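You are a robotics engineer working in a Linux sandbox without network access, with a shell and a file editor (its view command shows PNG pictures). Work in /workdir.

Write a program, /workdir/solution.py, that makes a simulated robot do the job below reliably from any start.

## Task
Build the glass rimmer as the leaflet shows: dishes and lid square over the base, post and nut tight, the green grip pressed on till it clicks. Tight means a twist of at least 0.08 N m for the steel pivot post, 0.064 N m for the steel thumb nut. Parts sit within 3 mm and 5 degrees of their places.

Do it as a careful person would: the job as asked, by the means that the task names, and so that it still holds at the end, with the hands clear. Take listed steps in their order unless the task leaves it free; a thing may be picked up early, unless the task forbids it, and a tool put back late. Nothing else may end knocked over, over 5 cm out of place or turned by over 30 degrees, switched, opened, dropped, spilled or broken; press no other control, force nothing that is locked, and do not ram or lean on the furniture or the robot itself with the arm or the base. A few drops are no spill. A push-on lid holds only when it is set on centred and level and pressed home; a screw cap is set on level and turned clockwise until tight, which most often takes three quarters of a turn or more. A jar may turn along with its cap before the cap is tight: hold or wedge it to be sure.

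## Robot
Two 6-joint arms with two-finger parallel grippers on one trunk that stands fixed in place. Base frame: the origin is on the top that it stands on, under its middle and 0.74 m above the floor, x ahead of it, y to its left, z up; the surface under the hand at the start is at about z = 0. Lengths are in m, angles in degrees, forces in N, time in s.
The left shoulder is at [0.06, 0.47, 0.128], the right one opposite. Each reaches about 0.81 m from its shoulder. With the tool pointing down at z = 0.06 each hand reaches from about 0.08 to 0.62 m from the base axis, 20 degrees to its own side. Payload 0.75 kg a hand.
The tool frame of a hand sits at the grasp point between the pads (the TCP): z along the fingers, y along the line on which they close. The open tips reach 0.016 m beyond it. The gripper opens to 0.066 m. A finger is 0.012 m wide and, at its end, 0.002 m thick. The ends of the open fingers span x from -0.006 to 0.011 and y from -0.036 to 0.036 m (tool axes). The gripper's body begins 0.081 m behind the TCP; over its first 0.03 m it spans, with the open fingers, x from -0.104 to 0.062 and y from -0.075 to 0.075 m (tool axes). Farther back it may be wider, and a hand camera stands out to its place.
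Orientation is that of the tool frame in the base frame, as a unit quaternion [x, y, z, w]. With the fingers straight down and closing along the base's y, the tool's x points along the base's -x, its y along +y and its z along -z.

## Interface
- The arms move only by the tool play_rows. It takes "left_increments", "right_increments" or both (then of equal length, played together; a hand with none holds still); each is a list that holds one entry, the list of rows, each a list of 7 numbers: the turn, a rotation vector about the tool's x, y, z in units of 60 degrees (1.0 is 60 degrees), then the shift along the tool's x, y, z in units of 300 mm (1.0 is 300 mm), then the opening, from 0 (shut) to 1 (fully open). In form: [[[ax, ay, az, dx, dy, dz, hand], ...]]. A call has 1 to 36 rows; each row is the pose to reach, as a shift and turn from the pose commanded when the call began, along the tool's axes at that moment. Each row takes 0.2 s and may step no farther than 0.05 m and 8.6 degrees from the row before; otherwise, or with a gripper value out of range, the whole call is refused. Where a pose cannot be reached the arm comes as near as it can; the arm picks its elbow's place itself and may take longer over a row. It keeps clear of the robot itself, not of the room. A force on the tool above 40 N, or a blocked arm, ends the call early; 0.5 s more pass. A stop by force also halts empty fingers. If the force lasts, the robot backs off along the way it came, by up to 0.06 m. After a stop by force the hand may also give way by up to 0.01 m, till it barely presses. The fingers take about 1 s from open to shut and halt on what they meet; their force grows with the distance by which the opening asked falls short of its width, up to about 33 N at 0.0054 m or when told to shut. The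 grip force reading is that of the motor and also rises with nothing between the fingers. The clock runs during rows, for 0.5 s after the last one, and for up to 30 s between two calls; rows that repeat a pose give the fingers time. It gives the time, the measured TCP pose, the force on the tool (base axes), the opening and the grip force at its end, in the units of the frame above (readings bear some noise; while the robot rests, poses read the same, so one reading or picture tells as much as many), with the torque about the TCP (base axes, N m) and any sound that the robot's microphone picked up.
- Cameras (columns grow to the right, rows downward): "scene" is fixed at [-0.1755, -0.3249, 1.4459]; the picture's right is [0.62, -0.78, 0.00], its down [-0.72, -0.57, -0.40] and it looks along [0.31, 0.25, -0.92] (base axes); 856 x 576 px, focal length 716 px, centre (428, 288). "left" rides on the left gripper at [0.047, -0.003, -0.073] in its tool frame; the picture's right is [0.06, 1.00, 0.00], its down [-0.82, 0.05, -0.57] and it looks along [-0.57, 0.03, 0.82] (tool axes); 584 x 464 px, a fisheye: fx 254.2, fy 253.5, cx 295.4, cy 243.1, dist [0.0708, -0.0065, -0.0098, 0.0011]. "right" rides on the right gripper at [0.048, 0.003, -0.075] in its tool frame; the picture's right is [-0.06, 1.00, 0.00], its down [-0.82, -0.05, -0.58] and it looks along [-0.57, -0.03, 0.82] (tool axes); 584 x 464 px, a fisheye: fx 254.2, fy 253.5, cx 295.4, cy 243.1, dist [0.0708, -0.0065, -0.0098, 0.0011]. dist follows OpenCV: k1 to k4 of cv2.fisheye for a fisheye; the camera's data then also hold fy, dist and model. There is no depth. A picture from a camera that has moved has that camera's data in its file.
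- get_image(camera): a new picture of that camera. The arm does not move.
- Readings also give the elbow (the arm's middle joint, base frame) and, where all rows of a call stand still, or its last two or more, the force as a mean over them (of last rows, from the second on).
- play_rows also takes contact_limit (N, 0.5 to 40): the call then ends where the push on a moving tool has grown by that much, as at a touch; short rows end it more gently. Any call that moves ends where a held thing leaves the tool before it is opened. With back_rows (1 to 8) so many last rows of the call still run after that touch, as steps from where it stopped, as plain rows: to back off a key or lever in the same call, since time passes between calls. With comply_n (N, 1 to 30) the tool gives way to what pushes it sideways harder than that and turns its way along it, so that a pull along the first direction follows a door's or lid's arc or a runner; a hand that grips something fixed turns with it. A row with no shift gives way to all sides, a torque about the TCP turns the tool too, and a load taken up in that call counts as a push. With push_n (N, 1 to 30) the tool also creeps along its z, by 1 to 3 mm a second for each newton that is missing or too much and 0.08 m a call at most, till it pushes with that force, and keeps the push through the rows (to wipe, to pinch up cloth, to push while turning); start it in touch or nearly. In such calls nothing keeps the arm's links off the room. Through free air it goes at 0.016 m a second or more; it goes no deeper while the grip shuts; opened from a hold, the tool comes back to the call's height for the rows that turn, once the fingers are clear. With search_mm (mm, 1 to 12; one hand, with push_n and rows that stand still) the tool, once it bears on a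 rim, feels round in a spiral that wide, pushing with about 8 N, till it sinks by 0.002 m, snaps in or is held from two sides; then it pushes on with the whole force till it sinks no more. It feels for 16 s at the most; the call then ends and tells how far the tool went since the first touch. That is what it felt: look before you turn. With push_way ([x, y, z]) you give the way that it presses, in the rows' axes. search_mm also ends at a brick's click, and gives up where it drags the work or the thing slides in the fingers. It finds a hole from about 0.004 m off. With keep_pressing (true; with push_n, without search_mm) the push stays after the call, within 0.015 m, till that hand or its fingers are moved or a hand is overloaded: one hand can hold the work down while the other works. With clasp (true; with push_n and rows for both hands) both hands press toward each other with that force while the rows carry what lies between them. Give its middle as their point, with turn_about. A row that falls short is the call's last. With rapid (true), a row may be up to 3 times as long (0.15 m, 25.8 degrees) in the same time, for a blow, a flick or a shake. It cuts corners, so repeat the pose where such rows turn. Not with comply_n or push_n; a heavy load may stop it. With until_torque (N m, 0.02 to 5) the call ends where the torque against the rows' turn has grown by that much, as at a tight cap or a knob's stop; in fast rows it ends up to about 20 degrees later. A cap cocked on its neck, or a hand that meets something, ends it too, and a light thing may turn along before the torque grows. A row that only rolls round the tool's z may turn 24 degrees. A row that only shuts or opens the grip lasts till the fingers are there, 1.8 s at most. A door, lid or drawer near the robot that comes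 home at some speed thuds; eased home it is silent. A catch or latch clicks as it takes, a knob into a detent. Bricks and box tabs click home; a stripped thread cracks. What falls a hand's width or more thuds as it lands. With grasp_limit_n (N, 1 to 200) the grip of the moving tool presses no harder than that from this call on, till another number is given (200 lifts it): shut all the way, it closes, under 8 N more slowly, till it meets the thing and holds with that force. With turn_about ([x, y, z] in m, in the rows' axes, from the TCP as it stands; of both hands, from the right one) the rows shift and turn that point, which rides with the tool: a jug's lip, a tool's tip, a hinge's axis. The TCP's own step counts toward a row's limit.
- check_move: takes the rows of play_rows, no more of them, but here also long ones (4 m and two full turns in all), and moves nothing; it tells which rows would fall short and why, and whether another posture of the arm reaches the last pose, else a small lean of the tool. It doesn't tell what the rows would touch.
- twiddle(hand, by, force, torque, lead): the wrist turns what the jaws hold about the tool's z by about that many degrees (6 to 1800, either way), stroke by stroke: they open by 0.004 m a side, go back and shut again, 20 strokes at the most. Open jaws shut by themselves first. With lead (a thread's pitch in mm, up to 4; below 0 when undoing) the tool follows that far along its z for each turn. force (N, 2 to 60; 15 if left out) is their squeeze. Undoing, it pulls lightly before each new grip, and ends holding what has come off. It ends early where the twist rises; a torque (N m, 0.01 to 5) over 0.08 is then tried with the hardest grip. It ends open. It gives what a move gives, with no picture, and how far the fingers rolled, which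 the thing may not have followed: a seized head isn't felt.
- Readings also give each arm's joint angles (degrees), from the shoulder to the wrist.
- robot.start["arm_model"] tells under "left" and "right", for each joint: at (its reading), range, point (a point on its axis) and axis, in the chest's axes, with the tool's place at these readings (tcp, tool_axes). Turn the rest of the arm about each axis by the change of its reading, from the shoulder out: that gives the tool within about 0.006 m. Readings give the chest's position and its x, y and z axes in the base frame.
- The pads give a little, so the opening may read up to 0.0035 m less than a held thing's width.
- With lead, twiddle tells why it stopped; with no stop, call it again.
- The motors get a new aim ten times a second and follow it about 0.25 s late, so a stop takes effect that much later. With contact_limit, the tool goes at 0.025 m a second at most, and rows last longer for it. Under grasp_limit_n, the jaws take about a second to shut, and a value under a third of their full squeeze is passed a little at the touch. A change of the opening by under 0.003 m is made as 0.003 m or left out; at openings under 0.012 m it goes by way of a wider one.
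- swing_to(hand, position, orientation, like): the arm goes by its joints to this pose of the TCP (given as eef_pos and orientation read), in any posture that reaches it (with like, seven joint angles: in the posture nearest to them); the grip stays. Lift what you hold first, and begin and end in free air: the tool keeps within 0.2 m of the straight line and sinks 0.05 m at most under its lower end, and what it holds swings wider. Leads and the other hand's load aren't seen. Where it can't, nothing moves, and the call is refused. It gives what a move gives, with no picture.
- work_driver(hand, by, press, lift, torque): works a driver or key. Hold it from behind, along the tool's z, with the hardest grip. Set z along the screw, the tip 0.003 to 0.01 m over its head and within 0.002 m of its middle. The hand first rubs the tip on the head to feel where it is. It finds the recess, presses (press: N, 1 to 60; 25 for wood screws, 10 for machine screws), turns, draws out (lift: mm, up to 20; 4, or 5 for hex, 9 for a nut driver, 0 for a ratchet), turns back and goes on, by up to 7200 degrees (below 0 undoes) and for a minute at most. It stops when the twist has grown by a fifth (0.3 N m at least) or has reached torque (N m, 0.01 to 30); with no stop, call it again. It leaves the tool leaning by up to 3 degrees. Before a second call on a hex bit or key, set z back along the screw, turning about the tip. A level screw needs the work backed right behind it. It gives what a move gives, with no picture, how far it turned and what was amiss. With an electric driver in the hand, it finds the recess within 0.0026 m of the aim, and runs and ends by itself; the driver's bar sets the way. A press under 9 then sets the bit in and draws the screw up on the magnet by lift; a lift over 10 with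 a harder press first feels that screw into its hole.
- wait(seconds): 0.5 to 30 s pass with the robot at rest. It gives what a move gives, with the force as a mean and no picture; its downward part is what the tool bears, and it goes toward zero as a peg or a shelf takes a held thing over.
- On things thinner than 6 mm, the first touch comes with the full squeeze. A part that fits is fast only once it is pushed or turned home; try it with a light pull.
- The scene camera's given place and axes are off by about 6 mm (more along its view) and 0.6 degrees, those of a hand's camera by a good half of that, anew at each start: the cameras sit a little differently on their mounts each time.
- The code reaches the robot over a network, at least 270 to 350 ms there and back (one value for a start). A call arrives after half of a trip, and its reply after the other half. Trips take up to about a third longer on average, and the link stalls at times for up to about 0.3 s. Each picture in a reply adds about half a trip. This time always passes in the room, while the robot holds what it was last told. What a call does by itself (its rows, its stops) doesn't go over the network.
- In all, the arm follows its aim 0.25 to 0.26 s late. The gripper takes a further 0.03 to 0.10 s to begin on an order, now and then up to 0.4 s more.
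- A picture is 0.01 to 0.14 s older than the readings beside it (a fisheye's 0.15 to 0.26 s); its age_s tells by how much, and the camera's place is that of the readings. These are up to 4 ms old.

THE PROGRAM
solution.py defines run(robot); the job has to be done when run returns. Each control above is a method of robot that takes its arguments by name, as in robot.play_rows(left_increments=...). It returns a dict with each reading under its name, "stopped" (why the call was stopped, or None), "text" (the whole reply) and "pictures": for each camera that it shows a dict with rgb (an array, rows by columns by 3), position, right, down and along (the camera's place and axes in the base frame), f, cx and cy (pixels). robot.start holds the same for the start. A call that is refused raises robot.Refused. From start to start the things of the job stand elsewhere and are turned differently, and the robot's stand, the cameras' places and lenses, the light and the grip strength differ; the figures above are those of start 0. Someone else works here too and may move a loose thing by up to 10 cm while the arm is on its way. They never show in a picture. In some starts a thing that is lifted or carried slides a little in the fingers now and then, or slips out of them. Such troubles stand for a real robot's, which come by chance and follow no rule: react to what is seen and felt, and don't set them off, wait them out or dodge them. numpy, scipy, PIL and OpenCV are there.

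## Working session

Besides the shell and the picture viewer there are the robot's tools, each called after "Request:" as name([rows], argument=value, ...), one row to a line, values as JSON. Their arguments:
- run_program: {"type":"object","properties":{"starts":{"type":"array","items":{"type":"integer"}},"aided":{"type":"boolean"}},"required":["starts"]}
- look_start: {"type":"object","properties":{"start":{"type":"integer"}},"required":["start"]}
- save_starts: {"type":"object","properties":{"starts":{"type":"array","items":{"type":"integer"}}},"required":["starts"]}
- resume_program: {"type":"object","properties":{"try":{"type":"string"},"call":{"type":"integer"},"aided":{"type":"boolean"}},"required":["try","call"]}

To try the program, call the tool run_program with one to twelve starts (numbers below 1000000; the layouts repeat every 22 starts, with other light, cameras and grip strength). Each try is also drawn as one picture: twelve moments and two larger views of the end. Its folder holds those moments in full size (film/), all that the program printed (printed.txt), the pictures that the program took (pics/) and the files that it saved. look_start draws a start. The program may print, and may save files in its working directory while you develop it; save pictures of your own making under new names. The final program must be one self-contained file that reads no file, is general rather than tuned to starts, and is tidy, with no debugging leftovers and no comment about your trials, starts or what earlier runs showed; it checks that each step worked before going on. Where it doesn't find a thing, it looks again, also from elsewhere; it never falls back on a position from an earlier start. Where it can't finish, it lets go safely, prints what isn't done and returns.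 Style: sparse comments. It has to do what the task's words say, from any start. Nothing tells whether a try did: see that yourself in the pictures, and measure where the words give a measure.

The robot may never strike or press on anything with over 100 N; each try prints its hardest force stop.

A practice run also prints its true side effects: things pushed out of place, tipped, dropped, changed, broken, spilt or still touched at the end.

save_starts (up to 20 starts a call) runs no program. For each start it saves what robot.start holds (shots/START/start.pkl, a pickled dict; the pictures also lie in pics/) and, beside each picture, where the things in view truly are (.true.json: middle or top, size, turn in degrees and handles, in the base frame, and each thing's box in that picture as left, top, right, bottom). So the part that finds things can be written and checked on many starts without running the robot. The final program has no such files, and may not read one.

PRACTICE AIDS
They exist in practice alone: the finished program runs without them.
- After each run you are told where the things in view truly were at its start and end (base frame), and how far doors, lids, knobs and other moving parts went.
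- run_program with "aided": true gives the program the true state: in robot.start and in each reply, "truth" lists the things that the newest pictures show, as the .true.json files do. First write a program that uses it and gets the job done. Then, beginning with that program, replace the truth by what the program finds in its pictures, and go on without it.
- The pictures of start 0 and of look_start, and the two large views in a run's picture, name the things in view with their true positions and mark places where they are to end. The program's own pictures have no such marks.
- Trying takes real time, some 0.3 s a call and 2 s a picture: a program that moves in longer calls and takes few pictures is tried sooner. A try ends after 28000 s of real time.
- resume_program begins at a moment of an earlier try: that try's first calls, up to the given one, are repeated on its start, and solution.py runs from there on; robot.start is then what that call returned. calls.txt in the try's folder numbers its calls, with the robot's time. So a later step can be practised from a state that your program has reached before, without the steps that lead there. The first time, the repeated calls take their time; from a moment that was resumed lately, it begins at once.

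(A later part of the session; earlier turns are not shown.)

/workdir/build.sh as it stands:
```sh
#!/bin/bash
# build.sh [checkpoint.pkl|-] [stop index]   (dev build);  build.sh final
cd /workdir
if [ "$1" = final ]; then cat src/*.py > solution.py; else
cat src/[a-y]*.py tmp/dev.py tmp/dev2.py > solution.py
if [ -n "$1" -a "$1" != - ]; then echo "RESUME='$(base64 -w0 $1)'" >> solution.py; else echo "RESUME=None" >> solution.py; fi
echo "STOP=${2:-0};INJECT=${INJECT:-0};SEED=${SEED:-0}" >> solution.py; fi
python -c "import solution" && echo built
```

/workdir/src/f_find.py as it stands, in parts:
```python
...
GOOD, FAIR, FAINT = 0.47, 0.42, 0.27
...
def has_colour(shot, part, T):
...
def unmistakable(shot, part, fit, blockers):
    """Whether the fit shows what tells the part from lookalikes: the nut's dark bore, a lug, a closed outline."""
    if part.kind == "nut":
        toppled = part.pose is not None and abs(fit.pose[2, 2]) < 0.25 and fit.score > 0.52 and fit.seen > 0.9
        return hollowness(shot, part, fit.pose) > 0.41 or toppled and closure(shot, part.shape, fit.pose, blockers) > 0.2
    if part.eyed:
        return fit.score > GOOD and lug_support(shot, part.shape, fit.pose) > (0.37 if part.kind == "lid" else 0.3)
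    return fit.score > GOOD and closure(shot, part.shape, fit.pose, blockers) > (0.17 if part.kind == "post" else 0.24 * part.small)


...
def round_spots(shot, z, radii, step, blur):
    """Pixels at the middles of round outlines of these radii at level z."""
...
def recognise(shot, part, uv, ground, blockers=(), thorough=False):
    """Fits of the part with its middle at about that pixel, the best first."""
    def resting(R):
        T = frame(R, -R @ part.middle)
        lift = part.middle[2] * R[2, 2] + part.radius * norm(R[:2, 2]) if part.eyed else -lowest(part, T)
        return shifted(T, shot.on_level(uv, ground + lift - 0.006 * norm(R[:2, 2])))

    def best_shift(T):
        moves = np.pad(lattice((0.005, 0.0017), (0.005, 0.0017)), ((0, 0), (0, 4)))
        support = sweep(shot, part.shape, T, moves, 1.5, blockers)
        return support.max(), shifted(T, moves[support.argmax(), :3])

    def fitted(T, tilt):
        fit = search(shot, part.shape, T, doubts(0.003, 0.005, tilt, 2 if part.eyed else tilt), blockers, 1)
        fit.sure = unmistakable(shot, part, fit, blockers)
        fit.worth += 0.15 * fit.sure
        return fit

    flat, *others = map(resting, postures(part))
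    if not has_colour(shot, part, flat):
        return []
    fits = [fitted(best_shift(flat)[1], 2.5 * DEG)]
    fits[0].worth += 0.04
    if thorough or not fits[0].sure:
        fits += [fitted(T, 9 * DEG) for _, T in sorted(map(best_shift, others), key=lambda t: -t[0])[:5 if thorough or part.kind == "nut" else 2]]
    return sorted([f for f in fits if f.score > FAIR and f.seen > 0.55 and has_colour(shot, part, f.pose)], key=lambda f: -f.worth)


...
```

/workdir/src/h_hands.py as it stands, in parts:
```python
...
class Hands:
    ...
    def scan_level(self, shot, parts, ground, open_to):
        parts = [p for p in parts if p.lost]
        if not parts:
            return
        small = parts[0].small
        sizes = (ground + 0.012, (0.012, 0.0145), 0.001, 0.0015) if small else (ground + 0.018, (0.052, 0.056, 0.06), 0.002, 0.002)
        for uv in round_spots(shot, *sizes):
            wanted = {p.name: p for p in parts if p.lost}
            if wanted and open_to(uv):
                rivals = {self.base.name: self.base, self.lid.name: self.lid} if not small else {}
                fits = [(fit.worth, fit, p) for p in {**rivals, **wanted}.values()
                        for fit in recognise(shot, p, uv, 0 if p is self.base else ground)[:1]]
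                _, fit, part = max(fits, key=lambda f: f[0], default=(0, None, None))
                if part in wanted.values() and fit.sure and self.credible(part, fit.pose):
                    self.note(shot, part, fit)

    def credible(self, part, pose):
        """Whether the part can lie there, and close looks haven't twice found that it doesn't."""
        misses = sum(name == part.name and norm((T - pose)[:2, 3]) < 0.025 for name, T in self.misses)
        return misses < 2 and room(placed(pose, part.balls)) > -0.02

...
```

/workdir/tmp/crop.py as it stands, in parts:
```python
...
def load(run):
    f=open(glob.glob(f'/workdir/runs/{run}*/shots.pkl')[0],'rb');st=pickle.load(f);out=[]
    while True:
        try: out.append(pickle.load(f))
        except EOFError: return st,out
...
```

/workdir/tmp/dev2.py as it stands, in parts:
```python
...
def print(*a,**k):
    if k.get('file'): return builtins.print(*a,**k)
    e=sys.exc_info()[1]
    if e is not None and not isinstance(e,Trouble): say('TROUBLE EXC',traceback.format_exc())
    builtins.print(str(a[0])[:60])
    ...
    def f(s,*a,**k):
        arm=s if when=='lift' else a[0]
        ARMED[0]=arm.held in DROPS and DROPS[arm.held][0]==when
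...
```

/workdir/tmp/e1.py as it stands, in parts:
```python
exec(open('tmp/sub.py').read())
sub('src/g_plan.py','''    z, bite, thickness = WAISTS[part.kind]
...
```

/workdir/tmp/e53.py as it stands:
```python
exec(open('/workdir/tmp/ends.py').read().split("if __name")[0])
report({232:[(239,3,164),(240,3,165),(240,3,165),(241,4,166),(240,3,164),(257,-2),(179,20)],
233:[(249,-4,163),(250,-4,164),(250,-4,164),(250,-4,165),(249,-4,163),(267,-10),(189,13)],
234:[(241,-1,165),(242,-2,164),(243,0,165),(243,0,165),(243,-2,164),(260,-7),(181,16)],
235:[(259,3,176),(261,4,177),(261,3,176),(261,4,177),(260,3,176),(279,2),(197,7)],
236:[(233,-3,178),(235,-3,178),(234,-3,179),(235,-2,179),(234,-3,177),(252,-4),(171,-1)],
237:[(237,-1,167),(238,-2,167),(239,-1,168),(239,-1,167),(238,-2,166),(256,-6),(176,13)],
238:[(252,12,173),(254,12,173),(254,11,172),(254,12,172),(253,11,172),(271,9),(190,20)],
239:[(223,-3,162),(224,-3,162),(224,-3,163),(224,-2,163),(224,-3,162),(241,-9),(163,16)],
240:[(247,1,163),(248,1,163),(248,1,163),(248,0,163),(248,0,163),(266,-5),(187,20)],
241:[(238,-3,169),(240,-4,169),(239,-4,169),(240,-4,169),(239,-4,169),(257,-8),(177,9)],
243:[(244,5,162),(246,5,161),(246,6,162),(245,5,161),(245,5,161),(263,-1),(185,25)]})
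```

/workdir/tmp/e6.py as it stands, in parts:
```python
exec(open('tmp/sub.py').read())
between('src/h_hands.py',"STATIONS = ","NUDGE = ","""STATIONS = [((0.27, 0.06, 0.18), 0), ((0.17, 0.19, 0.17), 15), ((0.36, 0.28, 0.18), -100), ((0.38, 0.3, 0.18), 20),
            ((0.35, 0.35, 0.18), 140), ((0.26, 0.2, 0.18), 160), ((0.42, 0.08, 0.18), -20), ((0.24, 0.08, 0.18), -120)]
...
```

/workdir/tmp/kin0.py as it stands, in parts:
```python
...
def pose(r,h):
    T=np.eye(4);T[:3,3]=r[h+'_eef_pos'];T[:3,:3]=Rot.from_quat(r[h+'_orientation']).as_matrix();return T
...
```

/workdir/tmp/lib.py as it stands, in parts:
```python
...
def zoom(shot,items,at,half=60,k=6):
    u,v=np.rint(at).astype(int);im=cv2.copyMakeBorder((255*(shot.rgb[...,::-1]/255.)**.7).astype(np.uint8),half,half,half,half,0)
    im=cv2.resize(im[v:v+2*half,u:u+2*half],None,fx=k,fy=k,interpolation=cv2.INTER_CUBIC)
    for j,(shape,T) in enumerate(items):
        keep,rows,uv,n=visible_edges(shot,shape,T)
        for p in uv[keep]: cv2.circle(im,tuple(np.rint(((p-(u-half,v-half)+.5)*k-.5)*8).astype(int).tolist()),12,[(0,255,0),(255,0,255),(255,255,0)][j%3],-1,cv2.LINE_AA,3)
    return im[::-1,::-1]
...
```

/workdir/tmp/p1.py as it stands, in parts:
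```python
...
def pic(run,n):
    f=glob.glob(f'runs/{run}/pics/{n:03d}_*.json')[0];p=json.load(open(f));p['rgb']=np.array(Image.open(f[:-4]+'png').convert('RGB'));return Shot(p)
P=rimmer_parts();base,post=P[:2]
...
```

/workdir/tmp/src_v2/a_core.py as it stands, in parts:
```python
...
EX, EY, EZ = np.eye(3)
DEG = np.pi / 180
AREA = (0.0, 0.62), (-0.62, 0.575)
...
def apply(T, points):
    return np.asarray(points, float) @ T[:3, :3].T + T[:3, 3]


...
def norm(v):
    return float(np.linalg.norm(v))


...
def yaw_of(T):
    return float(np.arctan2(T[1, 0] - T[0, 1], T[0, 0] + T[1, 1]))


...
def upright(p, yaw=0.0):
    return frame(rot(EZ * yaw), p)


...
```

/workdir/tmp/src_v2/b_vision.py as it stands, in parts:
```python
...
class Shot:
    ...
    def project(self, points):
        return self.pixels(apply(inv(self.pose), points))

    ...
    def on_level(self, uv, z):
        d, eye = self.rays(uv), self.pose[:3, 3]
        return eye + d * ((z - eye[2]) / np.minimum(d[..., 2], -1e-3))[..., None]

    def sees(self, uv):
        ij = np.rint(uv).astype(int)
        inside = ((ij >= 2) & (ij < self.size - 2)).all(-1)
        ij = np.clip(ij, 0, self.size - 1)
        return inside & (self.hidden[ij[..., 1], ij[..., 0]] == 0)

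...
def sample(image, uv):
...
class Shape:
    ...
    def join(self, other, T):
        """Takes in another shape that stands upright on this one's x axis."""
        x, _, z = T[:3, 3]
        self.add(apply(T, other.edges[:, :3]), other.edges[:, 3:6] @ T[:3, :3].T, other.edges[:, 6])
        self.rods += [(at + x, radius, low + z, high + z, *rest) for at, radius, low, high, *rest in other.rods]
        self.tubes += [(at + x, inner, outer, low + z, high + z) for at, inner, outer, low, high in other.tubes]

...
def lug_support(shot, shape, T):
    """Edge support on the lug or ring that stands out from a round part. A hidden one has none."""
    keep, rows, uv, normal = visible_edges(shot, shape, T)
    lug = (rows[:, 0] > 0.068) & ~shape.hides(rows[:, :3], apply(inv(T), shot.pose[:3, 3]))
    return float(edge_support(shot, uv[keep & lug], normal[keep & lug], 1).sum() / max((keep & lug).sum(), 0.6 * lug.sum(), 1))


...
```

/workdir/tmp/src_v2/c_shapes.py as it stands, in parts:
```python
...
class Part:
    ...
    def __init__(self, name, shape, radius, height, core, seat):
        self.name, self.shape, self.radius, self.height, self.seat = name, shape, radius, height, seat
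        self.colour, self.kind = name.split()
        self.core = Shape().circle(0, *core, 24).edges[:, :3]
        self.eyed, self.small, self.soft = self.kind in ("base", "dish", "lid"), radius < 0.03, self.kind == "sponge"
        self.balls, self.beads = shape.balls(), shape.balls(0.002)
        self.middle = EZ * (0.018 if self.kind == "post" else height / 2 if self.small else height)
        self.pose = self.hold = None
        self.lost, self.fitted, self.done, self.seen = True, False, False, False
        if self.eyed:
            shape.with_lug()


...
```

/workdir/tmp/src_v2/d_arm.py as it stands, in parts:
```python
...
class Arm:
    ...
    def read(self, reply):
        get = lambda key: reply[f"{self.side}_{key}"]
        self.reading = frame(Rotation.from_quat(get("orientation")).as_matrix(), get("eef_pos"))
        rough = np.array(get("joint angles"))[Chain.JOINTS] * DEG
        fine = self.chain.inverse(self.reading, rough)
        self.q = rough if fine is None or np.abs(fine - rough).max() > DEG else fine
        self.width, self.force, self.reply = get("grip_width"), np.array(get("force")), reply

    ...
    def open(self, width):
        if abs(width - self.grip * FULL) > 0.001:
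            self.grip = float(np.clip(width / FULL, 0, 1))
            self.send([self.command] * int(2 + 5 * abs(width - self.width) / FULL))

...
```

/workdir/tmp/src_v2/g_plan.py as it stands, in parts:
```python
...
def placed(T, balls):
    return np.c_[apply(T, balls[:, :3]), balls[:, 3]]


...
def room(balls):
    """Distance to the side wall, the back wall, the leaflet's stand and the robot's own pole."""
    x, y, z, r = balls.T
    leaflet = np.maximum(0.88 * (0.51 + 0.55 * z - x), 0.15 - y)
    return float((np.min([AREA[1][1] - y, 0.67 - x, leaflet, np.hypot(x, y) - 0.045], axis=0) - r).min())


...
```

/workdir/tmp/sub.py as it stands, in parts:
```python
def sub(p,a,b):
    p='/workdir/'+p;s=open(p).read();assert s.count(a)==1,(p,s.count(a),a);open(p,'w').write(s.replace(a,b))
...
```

Request:
resume_program(try="052_start220", call=66, aided=true)

```text
start 220: the program ran to its end; ended at 327 s after 57 calls; force stops 0; side effects: rim base is still touched; picture: runs/058_start220/film.png
truly, at the start (base frame, m): black rimmer base middle [0.263, 0.028, 0.013], turned 144.0 degrees; yellow sponge ring middle [0.453, -0.416, 0.018], turned -59.0 degrees; white salt dish middle [0.182, -0.336, 0.019], turned 179.0 degrees; brass spacer middle [0.48, 0.288, 0.015], turned -90.0 degrees; pink sugar dish middle [0.411, 0.427, 0.02], turned -87.0 degrees; brass spacer middle [0.293, 0.231, 0.015], turned -86.0 degrees; red spice dish middle [0.256, 0.418, 0.02], turned -87.0 degrees; brass spacer middle [0.183, 0.227, 0.012], turned -14.0 degrees; black rimmer lid middle [0.378, -0.191, 0.022], turned 72.0 degrees; steel pivot post middle [0.319, -0.45, 0.062], turned -175.0 degrees; steel thumb nut middle [0.237, 0.216,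 0.018], turned 139.0 degrees; green lid grip middle [0.339, -0.399, 0.019], turned -161.0 degrees; left rimmer board middle [0.337, 0.366, 0.005], turned -87.0 degrees; rimmer leaflet middle [0.616, 0.383, 0.133], turned -90.0 degrees; right rimmer board middle [0.351, -0.352, 0.011], turned -85.0 degrees
truly, at the end (base frame, m): black rimmer base middle [0.256, -0.004, 0.013], turned 178.0 degrees; yellow sponge ring middle [0.452, -0.416, 0.018], turned -60.0 degrees; white salt dish middle [0.182, -0.335, 0.019], turned 179.0 degrees; brass spacer middle [0.48, 0.288, 0.015], turned -90.0 degrees; pink sugar dish middle [0.411, 0.427, 0.02], turned -87.0 degrees; brass spacer middle [0.293, 0.231, 0.015], turned -86.0 degrees; red spice dish middle [0.256, 0.418, 0.02], turned -87.0 degrees; brass spacer middle [0.183, 0.227, 0.012], turned -14.0 degrees; black rimmer lid middle [0.377, -0.19, 0.022], turned 72.0 degrees; steel pivot post middle [0.194, -0.002, 0.066], turned -58.0 degrees; steel thumb nut middle [0.237, 0.216, 0.018], turned 139.0 degrees; green lid grip middle [0.338, -0.398, 0.019], turned -161.0 degrees; right rimmer board middle [0.35, -0.352, 0.011], turned -85.0 degrees; left rimmer board middle [0.337, 0.366, 0.005], turned -87.0 degrees
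```

```bash
cd /workdir && sed -n '/MATE steel post/,$p' runs/058_start220/log.txt | grep -v "settle" | cut -c1-190 | head -40
```

```text
[93 284s p9] MATE steel post 0.018
[103 298s p10]   held steel post 0.67/0.67/0.67 s0.77 d [ 0.1 -0.1 -0.4]mm [ 0.1 -0.1  0. ]deg err [0.8 3.7 1.5] tilt 7/7
[103 298s p10]   see black base 0.57 s0.40   d [ 0.9  0.8 -0. ] err [ 3.   5.6 -0. ] yaw 0.7 
[110 307s p11]   held steel post 0.66/0.67/0.66 s0.77 d [ 0.  -0.  -0.2]mm [ 0.  -0.1 -0. ]deg err [1.5 4.5 2.9] tilt 8/7
[110 307s p11]   see black base 0.55 s0.40   d [ 0.4  0.2 -0. ] err [ 3.4  5.8 -0. ] yaw 0.7 
[111 310s p11]  push [-0.9  1.   7.1]mm [ 0.6 -0.4  0.2]deg [ 0.1  7.7 10.7] 16.2
[111 310s p11] STAND
[112 310s p12]   held steel post 0.65/0.64/0.64 s0.77 d [ 1.5 -1.2 -0.3]mm [ 1.   1.1 -0. ]deg err [1.2 4.9 3.4] tilt 6/6
[113 313s p12]  let go
[117 319s p13] CATCH True ['0.39@2', '0.40@8', '0.43@14', '0.31@10', '0.50@18'] [180.   0.  12.] yaw -58.0 tilt 16
[117 319s p13] STAND
[118 319s p14]   held steel post 0.64/0.65/0.65 s0.69 d [1.2 0.3 0.1]mm [-0.   1.7 -0.1]deg err [1.  4.6 3.2] tilt 16/16
[119 324s p14]  push [-4.7 -0.1  5.6]mm [-0.1 -0.3  0.7]deg [ -6.5 -15.4   0.9] 15.5
[120 324s p15]   held steel post 0.65/0.55/0.55 s0.65 d [-1.9  0.3 -0.2]mm [-0.3 -0.1 -0.2]deg err [1.2 4.6 2.9]
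[121 326s p15]  let go
[122 326s p16] CATCH False ['0.66@0', '0.49@7', '0.42@10', '0.39@11', '0.28@15'] [194.  -2.  13.] yaw -58.0 tilt 0
[122 326s p16] FIX steel post [-2.4 -0.1  2.4]  TRUE [194.  -2.  13.] yaw -58.0 tilt 0 base [275.  -5.   0.] yaw 178.0 tilt 0
[123 326s p17]   see black base 0.55 s0.67 54 63  d [-1.9 -0.9  0. ] err [2.5 4.9 0. ] yaw 1.0 
[123 326s p17] PAUSED
```

```bash
cd /workdir; ./build.sh final; cat runs/053_start235/printed.txt; tail -1 runs/053_start235/calls.txt; ls runs/053_start235/film; python - <<'E'
import glob,json
F=sorted(glob.glob('/workdir/runs/053_start235/pics/*.json'),key=lambda f:int(f.split('/')[-1].split('_')[0]))
print(len(F))
print(' | '.join(f"{f.split('/')[-1][:-5]} "+','.join(f'{v*100:.0f}' for v in json.load(open(f))['position']) for f in F[95:]))
E
```

```text
built
Trouble: the red dish is nowhere to be seen.
Trouble: the red dish is nowhere to be seen.
Trouble: the left arm stopped: stopped in row 8 (left hand): the held thing left the tool; the commanded pose is now the measured one.
The rimmer is built.
1099 2326.2 s play_rows
00_0s.png
01_59s.png
02_136s.png
03_235s.png
04_368s.png
05_571s.png
06_791s.png
07_1038s.png
08_1285s.png
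09_1587s.png
10_1956s.png
11_2326s.png
235
465_left 40,27,10 | 467_left 41,26,13 | 472_left 17,-1,22 | 475_left 17,-1,21 | 479_left 16,-1,20 | 482_left 17,-1,15 | 486_left 17,-1,15 | 490_left 22,6,26 | 495_right 22,-6,25 | 498_left 26,13,25 | 502_right 26,-12,25 | 505_left 38,10,25 | 508_right 37,-9,25 | 512_left 31,19,25 | 518_right 31,-18,26 | 522_left 13,18,24 | 526_right 12,-17,25 | 529_left 36,33,25 | 533_right 37,-32,25 | 536_left 34,28,26 | 539_right 34,-28,25 | 542_left 39,32,25 | 545_right 39,-32,25 | 549_left 23,4,23 | 552_right 23,-3,24 | 555_left 24,13,23 | 558_right 24,-13,24 | 561_left 38,8,24 | 565_right 37,-7,23 | 568_left 31,22,23 | 571_right 31,-21,24 | 574_left 14,16,22 | 578_right 14,-15,23 | 581_left 34,33,23 | 584_right 34,-32,23 | 587_left 35,26,24 | 590_right 35,-26,23 | 593_left 39,32,23 | 597_right 39,-32,23 | 600_left 23,9,25 | 603_right 23,-8,26 | 606_left 28,11,25 | 609_right 28,-11,26 | 613_left 39,12,26 | 616_right 39,-11,25 | 620_left 31,19,25 | 625_right 31,-19,25 | 629_left 12,20,24 | 635_left 21,45,19 | 641_left 21,39,16 | 644_left 21,39,13 | 650_left 21,39,11 | 652_left 21,39,11 | 654_left 21,39,14 | 660_left 45,12,12 | 669_left 48,15,15 | 674_left 52,17,14 | 676_left 52,17,11 | 686_left 52,17,9 | 688_left 52,16,9 | 690_left 52,16,11 | 693_left 17,-1,23 | 697_left 16,-1,21 | 703_left 16,-1,19 | 706_left 16,-1,17 | 709_left 16,-1,16 | 714_left 25,25,15 | 717_left 31,21,15 | 719_left 31,21,12 | 723_left 31,21,10 | 725_left 31,21,10 | 727_left 31,21,13 | 731_left 17,-2,22 | 737_left 17,-1,21 | 747_left 17,-1,19 | 750_left 17,-1,17 | 753_left 17,-1,17 | 759_right 28,-20,17 | 762_right 34,-7,15 | 764_right 34,-7,12 | 766_right 34,-7,10 | 768_right 34,-7,10 | 770_right 34,-8,12 | 775_right 16,-1,22 | 779_right 16,-1,21 | 789_right 16,-1,19 |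 791_right 16,-1,18 | 794_right 16,-1,18 | 800_left 43,35,15 | 803_left 53,34,15 | 805_left 52,34,12 | 807_left 52,34,10 | 809_left 52,34,10 | 819_left 33,31,25 | 821_left 45,36,15 | 825_left 53,34,15 | 827_left 53,34,12 | 829_left 53,34,10 | 831_left 53,34,10 | 833_left 53,34,13 | 838_left 16,-2,23 | 844_left 16,-1,21 | 847_left 16,-1,20 | 865_left 21,-5,20 | 870_left 21,-5,20 | 885_left 21,-5,20 | 888_left 21,-5,20 | 904_left 21,-5,20 | 919_left 21,-5,20 | 921_left 21,-5,20 | 933_left 20,-4,20 | 941_left 20,-4,20 | 954_left 21,-4,20 | 957_left 20,-4,20 | 969_left 20,-4,20 | 976_left 20,-4,20 | 992_left 20,-4,20 | 995_left 20,-4,20 | 1016_left 20,-4,20 | 1019_left 20,-4,20 | 1033_left 15,3,20 | 1040_right 20,-44,16 | 1045_right 19,-45,16 | 1047_right 18,-45,13 | 1050_right 18,-45,11 | 1052_right 18,-45,11 | 1054_right 18,-45,14 | 1058_right 25,1,24 | 1068_right 25,1,22 | 1079_right 25,1,22 | 1084_right 25,1,22 | 1095_right 25,1,22 | 1100_right 23,1,25 | 1116_right 44,-5,12 | 1120_right 25,-17,16 | 1130_right 45,-4,12 | 1134_right 26,-17,15 | 1145_right 45,-4,12 | 1150_left 29,18,14 | 1162_right 45,-4,12
```

```bash
cd /workdir && python - <<'E'
import cv2,numpy as np
ims=[cv2.imread(f'runs/053_start235/pics/{n}_left.png') for n in (522,536,574,587,629,635)]
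cv2.imwrite('tmp/a.png',np.vstack([np.hstack(ims[:3]),np.hstack(ims[3:])]))
E
grep -n "235" tmp/e53.py | head -3
```

```text
5:235:[(259,3,176),(261,4,177),(261,3,176),(261,4,177),(260,3,176),(279,2),(197,7)],
6:236:[(233,-3,178),(235,-3,178),(234,-3,179),(235,-2,179),(234,-3,177),(252,-4),(171,-1)],
```

View /workdir/tmp/a.png

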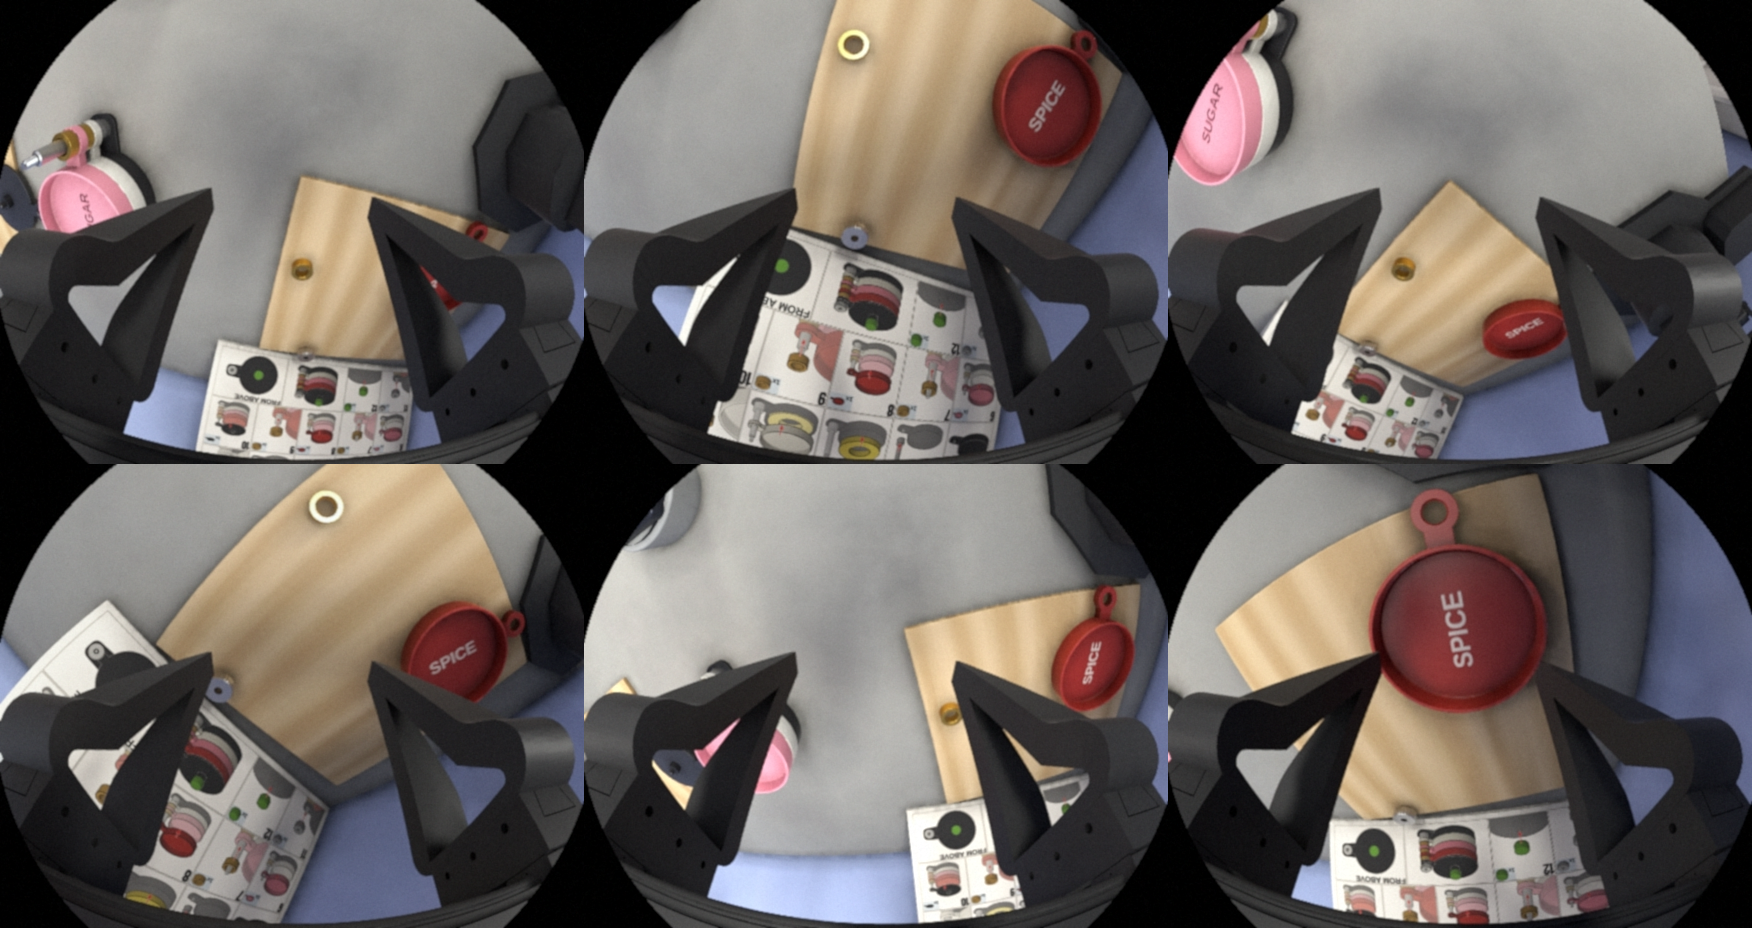

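```bash
cd /workdir && cat > tmp/p4.py <<'E'
exec(open('/workdir/tmp/p1.py').read().split("if __na"+"me__")[0])
red=P[7];print(AREA)
for n in [int(f.split('/')[-1].split('_')[0]) for f in sorted(glob.glob('runs/053_start235/pics/0*left.json'))][5:]+[529,536,542,581,587,593,629,635]:
    shot=pic('053_start235',n);uv0=shot.project(np.array([.28,.455,.03]))
    if not shot.sees(uv0): continue
    spots=[s for s in round_spots(shot,.026,(.052,.056,.06),.002,.002) if norm(s-uv0)<45]
    for uv in spots[:1]:
        flat=upright(shot.on_level(uv,.03)-EZ*.022);u=shot.project(apply(flat,red.core));u=u[shot.sees(u)]
        r,g,b=np.median(sample(shot.rgb,u),axis=0)+4.;usual=np.median(shot.rgb[::8,::8].mean(2)[shot.hidden[::8,::8]==0])+4
        fits=recognise(shot,red,uv,.008)
        print(n,uv,f'col {np.log(r/g):.2f} {np.log(g/b):.2f} {(r+g+b)/3/usual:.2f}',[(round(f.score,2),round(f.seen,2),f.sure,round(lug_support(shot,red.shape,f.pose),2),np.round(f.pose[:3,3]*1e3),round(yaw_of(f.pose)/DEG),round(room(placed(f.pose,red.balls))*1e3)) for f in fits])
    if not spots: print(n,'no spot',uv0)
E
python tmp/p4.py; grep -n "AREA" src/*.py | head -3
```

```text
((0.0, 0.62), (-0.62, 0.575))
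59 [475.9 290.1] col 0.02 -0.07 0.32 []
65 [478.8 102.2] col 0.98 -0.04 0.60 []
67 [276.8 248.8] col 0.93 -0.01 0.80 [(np.float64(0.43), 1.0, np.False_, 0.12, array([254., 427.,  -1.]), -159, 88)]
71 [ 96.6 204.4] col 0.89 0.11 0.71 []
536 [471.7 108. ] col 0.97 -0.05 0.54 [(np.float64(0.49), 1.0, True, 0.46, array([262., 424.,   2.]), 179, 91)]
542 [272.8 243.5] col 0.98 -0.03 0.66 [(np.float64(0.42), 1.0, np.False_, 0.11, array([261., 428.,  -1.]), -159, 87)]
587 [452.2 189.3] col 0.94 0.04 0.57 []
593 [272.7 254.6] col 1.00 -0.04 0.64 [(np.float64(0.43), 1.0, np.False_, 0.11, array([261., 429.,  -1.]), -159, 86)]
629 [515.8 204. ] col 1.08 0.05 0.52 []
635 no spot [336.5 187.7]
src/a_core.py:13:AREA = (0.0, 0.62), (-0.62, 0.575)
src/f_find.py:72:    x, y = (np.arange(min(high - 0.05, max(low, c - reach)), max(low + 0.05, min(high, c + reach)), step) for c, (low, high) in zip(eye, AREA))
src/g_plan.py:31:    return float((np.min([AREA[1][1] - y, 0.67 - x, leaflet, np.hypot(x, y) - 0.045], axis=0) - r).min())
```

```bash
cd /workdir && cat > tmp/p5.py <<'E'
exec(open('/workdir/tmp/p1.py').read().split("if __na"+"me__")[0])
red=P[7];ims=[];FAIR=.2
for n in [65,67,536,542,587,629]:
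    shot=pic('053_start235',n);uv0=shot.project(np.array([.28,.455,.03]))
    uv=[s for s in round_spots(shot,.026,(.052,.056,.06),.002,.002) if norm(s-uv0)<45][0]
    f=recognise(shot,red,uv,.008)[0];print(n,round(f.score,2),round(lug_support(shot,red.shape,f.pose),2),f.pose[:3,3]*1e3,f.pose[:2,2]/DEG)
    ims.append(zoom(shot,[(red.shape,f.pose)],uv,100,2.4))
cv2.imwrite('tmp/a.png',np.vstack([np.hstack(ims[:3]),np.hstack(ims[3:])]))
E
python tmp/p5.py; grep -h "NOTE red dish" runs/0[45]*/log.txt | awk '{print $7}' | sort -n | tr '\n' ' '; echo; grep -h "NOTE pink dish" runs/0[45]*/log.txt | awk '{print $7}' | sort -n | tr '\n' ' '; grep -n "def lug_support" -A12 src/b_vision.py; grep -n "def dish_shape" -B12 -A8 src/c_shapes.py
```

```text
65 0.42 0.19 [255.8 424.2   2.5] [1.6 2.8]
67 0.43 0.12 [254.3 427.1  -1.3] [0.5 2.2]
536 0.49 0.46 [262.  423.8   2.3] [2.8 4.2]
542 0.42 0.11 [261.3 427.6  -0.6] [0.3 2.5]
587 0.39 0.47 [266.2 421.9   8.7] [1.4 7.3]
629 0.35 0.13 [246.3 421.3   4.2] [ 0.3 -3.5]
0.47 0.48 0.48 0.48 0.49 0.49 0.50 0.51 0.52 0.52 0.52 0.52 0.52 0.53 0.53 0.53 0.53 0.53 0.54 0.54 0.54 0.54 0.54 0.55 0.55 0.55 0.55 0.55 0.55 0.55 0.55 0.55 0.55 0.55 0.56 0.56 0.56 0.57 0.57 0.57 0.57 0.57 0.58 0.58 0.58 0.58 0.59 0.59 0.59 0.59 0.59 0.59 0.59 0.59 0.59 0.59 0.59 0.59 0.60 0.60 0.60 0.60 0.60 0.60 0.60 0.60 0.60 0.61 0.61 0.61 0.61 0.61 0.61 0.61 0.61 0.61 0.62 0.62 0.62 0.62 0.62 0.62 0.62 0.62 0.62 0.62 0.62 0.62 0.62 0.63 0.63 0.63 0.63 0.63 0.63 0.63 0.63 0.64 0.64 0.64 0.64 0.64 0.64 0.65 0.65 0.65 0.65 0.65 0.65 0.65 0.65 0.66 0.66 0.66 0.66 0.67 0.67 0.67 0.67 0.68 0.68 0.68 0.68 0.68 0.69 0.71 
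0.51 0.51 0.52 0.52 0.54 0.54 0.55 0.56 0.56 0.56 0.56 0.58 0.59 0.59 0.60 0.60 0.61 0.61 0.61 0.62 0.62 0.62 0.63 0.63 0.63 0.63 0.63 0.63 0.63 0.65 0.65 0.65 0.65 0.65 0.65 0.65 0.65 0.65 0.65 0.66 0.66 0.66 0.66 0.66 0.67 0.67 0.67 0.67 0.67 0.67 0.67 0.68 0.68 0.68 0.69 0.69 0.70 0.70 0.70 0.70 0.70 0.70 0.70 0.70 0.71 0.71 0.71 0.72 0.72 0.72 0.73 0.73 0.74 0.77 259:def lug_support(shot, shape, T):
260-    """Edge support on the lug or ring that stands out from a round part. A hidden one has none."""
261-    keep, rows, uv, normal = visible_edges(shot, shape, T)
262-    lug = (rows[:, 0] > 0.068) & ~shape.hides(rows[:, :3], apply(inv(T), shot.pose[:3, 3]))
263-    return float(edge_support(shot, uv[keep & lug], normal[keep & lug], 1).sum() / max((keep & lug).sum(), 0.6 * lug.sum(), 1))
264-
265-
266-def lattice(*ranges):
267-    axes = [np.linspace(-r, r, 2 * int(round(r / s)) + 1) for r, s in ranges]
268-    return np.stack(np.meshgrid(*axes, indexing="ij"), -1).reshape(-1, len(ranges))
44-        s.circle(x, 0.0076, z + inward, 14, 0.6).circle(x, 0.0086, z, 14, 0.6)
45-    return s
46-
47-
48-def eye_shape(height):
49-    s = ring_shape(ARM_LENGTH, EYE, height, 138).tube(0.065, 0, 0.0088, 0, height)
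50-    for z in (0, height):
51-        for y in (-0.009, 0.009):
52-            s.line((RIM, y, z), (0.07, y, z), 4)
53-    return s
54-
55-
56:def dish_shape():
57-    s = eye_shape(0.01).tube(0, 0.057, RIM, 0, 0.022, 4).tube(0, 0, RIM, 0, 0.003)
58-    return s.circle(0, RIM, 0.022, 90).circle(0, 0.0572, 0.022, 50, 0.6).circle(0, 0.0596, 0, 70, 1, (12, 348))
59-
60-
61-def lid_shape():
62-    s = eye_shape(0.007).tube(0, 0, RIM, 0, 0.004).tube(0, 0, 0.0108, 0.004, 0.016, 3, 0.5)
63-    s.tube(0, 0, 0.0048, 0.016, 0.025, 3, 0.5).circle(0, 0.0042, 0.026, 8, 0.5)
64-    s.circle(0, 0.0108, 0.016, 16, 0.5).circle(0, 0.0108, 0.004, 16, 0.5)
```

View /workdir/tmp/a.png

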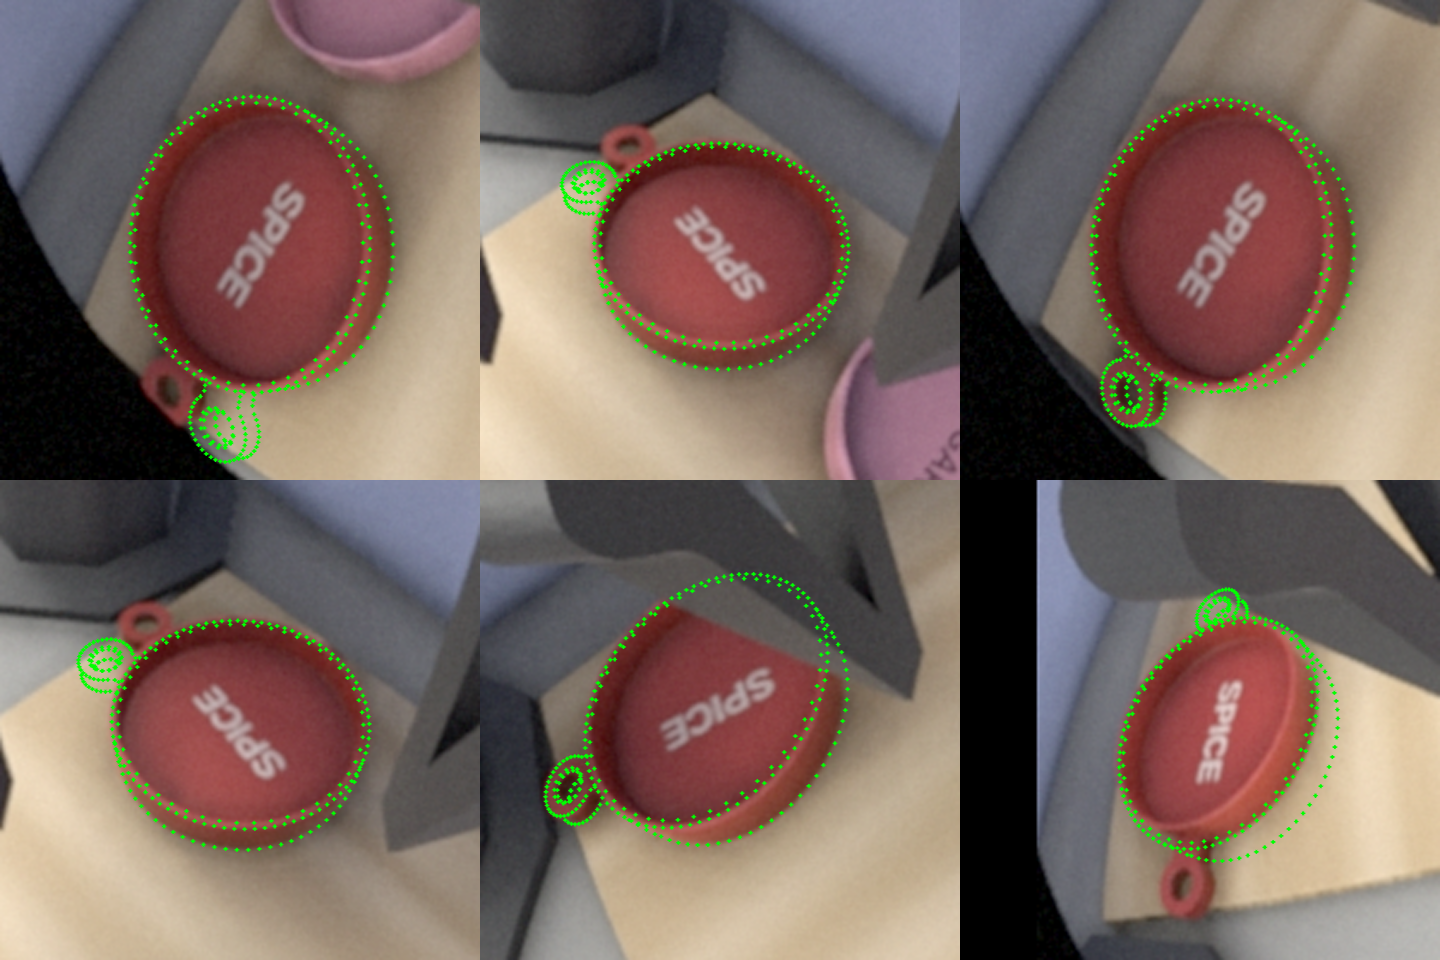

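```bash
cd /workdir && python - <<'E'
exec(open('tmp/sub.py').read())
sub('src/c_shapes.py','''        self.balls, self.beads =''','''        self.vivid = self.colour in ("red", "pink")
        self.balls, self.beads =''')
sub('src/f_find.py','''        return fit.score > GOOD and lug_support(shot, part.shape, fit.pose) > (0.37 if part.kind == "lid" else 0.3)''',
'''        return fit.score > (FAIR if part.vivid else GOOD) and lug_support(shot, part.shape, fit.pose) > (0.37 if part.kind == "lid" else 0.3)''')
sub('src/f_find.py','''    return sorted([f for f in fits if f.score > FAIR and f.seen > 0.55 and has_colour(shot, part, f.pose)], key=lambda f: -f.worth)''',
'''    fits = [f for f in fits if f.score > FAIR - 0.06 * part.vivid and f.seen > 0.55 and has_colour(shot, part, f.pose)]
    return sorted(fits, key=lambda f: -f.worth)''')
sub('src/h_hands.py','''                if part in wanted.values() and fit.sure and self.credible(part, fit.pose):''',
'''                if part in wanted.values() and (fit.sure or part.vivid and self.rounds) and self.credible(part, fit.pose):''')
E
cat > tmp/p6.py <<'E'
exec(open('/workdir/tmp/p1.py').read().split("if __na"+"me__")[0])
red,pink=P[7],P[5]
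for run in sorted(glob.glob('runs/053_start*'))[:12]:
    out={'red':[],'pink':[]}
    for f in sorted(glob.glob(run+'/pics/0*t.json'))[2:23]:
        n=int(f.split('/')[-1].split('_')[0]);shot=pic(run[5:],n)
        for uv in round_spots(shot,.026,(.052,.056,.06),.002,.002):
            for p in (red,pink):
                for fit in recognise(shot,p,uv,.008)[:1]:
                    if room(placed(fit.pose,p.balls))>-.02: out[p.colour].append((*fit.pose[:2,3],fit.sure))
    for k,v in out.items():
        v=np.array(v,float);m=np.median(v[:,:2],0);far=np.linalg.norm(v[:,:2]-m,axis=1)>.045
        print(run[-3:],k,len(v),'sure',int(v[:,2].sum()),'strays',np.round(v[far],2).tolist(),end='; ')
    print()
E
time python tmp/p6.py
```

```text
232 red 4 sure 3 strays []; 232 pink 5 sure 5 strays [[0.29, 0.35, 1.0]]; 
233 red 2 sure 0 strays []; 233 pink 5 sure 5 strays []; 
234 red 2 sure 1 strays []; 234 pink 5 sure 5 strays [[0.26, 0.45, 1.0]]; 
235 red 2 sure 0 strays []; 235 pink 1 sure 1 strays []; 
236 red 4 sure 4 strays []; 236 pink 5 sure 4 strays []; 
237 red 3 sure 2 strays []; 237 pink 5 sure 5 strays []; 
238 red 6 sure 6 strays []; 238 pink 5 sure 5 strays []; 
239 red 4 sure 4 strays []; 239 pink 5 sure 5 strays []; 
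240 red 5 sure 4 strays []; 240 pink 5 sure 5 strays []; 
241 red 4 sure 4 strays []; 241 pink 2 sure 2 strays []; 
242 red 4 sure 3 strays []; 242 pink 2 sure 2 strays []; 
243 red 3 sure 3 strays []; 243 pink 6 sure 6 strays []; 
real	0m33.561s
user	0m43.720s
sys	0m1.039s
```

```bash
cd /workdir && ./build.sh final && cp solution.py tmp/final_v3.py && rm -rf tmp/src_v3 && cp -r src tmp/src_v3 && grep -n "SEED\|TAP\|truth\|say(" solution.py | head; wc -l solution.py; cat tmp/ends.py
```

```text
built
2220 solution.py
import numpy as np
D={220:[(250,4,163),(252,4,164),(251,4,163),(251,4,163),(251,3,163),(268,-3),(190,22)],
221:[(249,6,164),(251,6,164),(251,6,164),(252,7,165),(251,6,164),(268,1),(189,23)],
222:[(245,5,171),(247,6,171),(247,6,171),(247,5,171),(246,4,171),(264,1),(184,15)],
223:[(270,3,-177),(271,3,-177),(271,3,-177),(271,4,-176),(271,3,-177),(289,4),(207,0)],
224:[(252,-7,169),(254,-8,169),(254,-8,169),(254,-7,170),(254,-7,169),(272,-10),(191,4)],
225:[(230,2,164),(231,2,164),(231,1,163),(231,0,162),(230,0,162),(247,-6),(170,19)],
226:[(245,5,171),(247,6,172),(247,4,171),(247,4,171),(246,5,171),(264,2),(183,14)],
227:[(243,6,164),(245,7,165),(245,7,164),(245,5,164),(243,5,164),(261,0),(183,23)],
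228:[(232,-3,158),(233,-4,158),(233,-4,158),(232,-4,158),(232,-3,158),(249,-10),(174,21)],
229:[(241,4,160),(243,3,160),(243,4,160),(243,4,161),(242,3,160),(259,-3),(182,25)],
230:[(255,4,169),(257,5,170),(257,4,168),(256,5,169),(256,5,169),(274,1),(194,16)],
231:[(233,0,166),(234,0,166),(235,0,166),(234,1,167),(234,1,167),(252,-4),(172,15)]}
def report(D):
  for s,L in D.items():
    h=lambda a:np.array([np.cos(np.radians(a)),np.sin(np.radians(a))]);b=L[0];c=np.array(b[:2])-20*h(b[2]);R=np.array([h(b[2]),h(b[2]+90)])
    o=[R@(np.array(p[:2])-18.25*h(p[2])-c) for p in L[1:5]]+[R@(np.array(L[5])-c),R@(np.array(L[6])-c)-(82,0)]
    print(s,' '.join(f'({a:+.1f},{b:+.1f})' for a,b in o),'max %.1f'%max(np.linalg.norm(o,axis=1)))
if __name__=='__main__': print('white pink red lid grip post');report(D)
```

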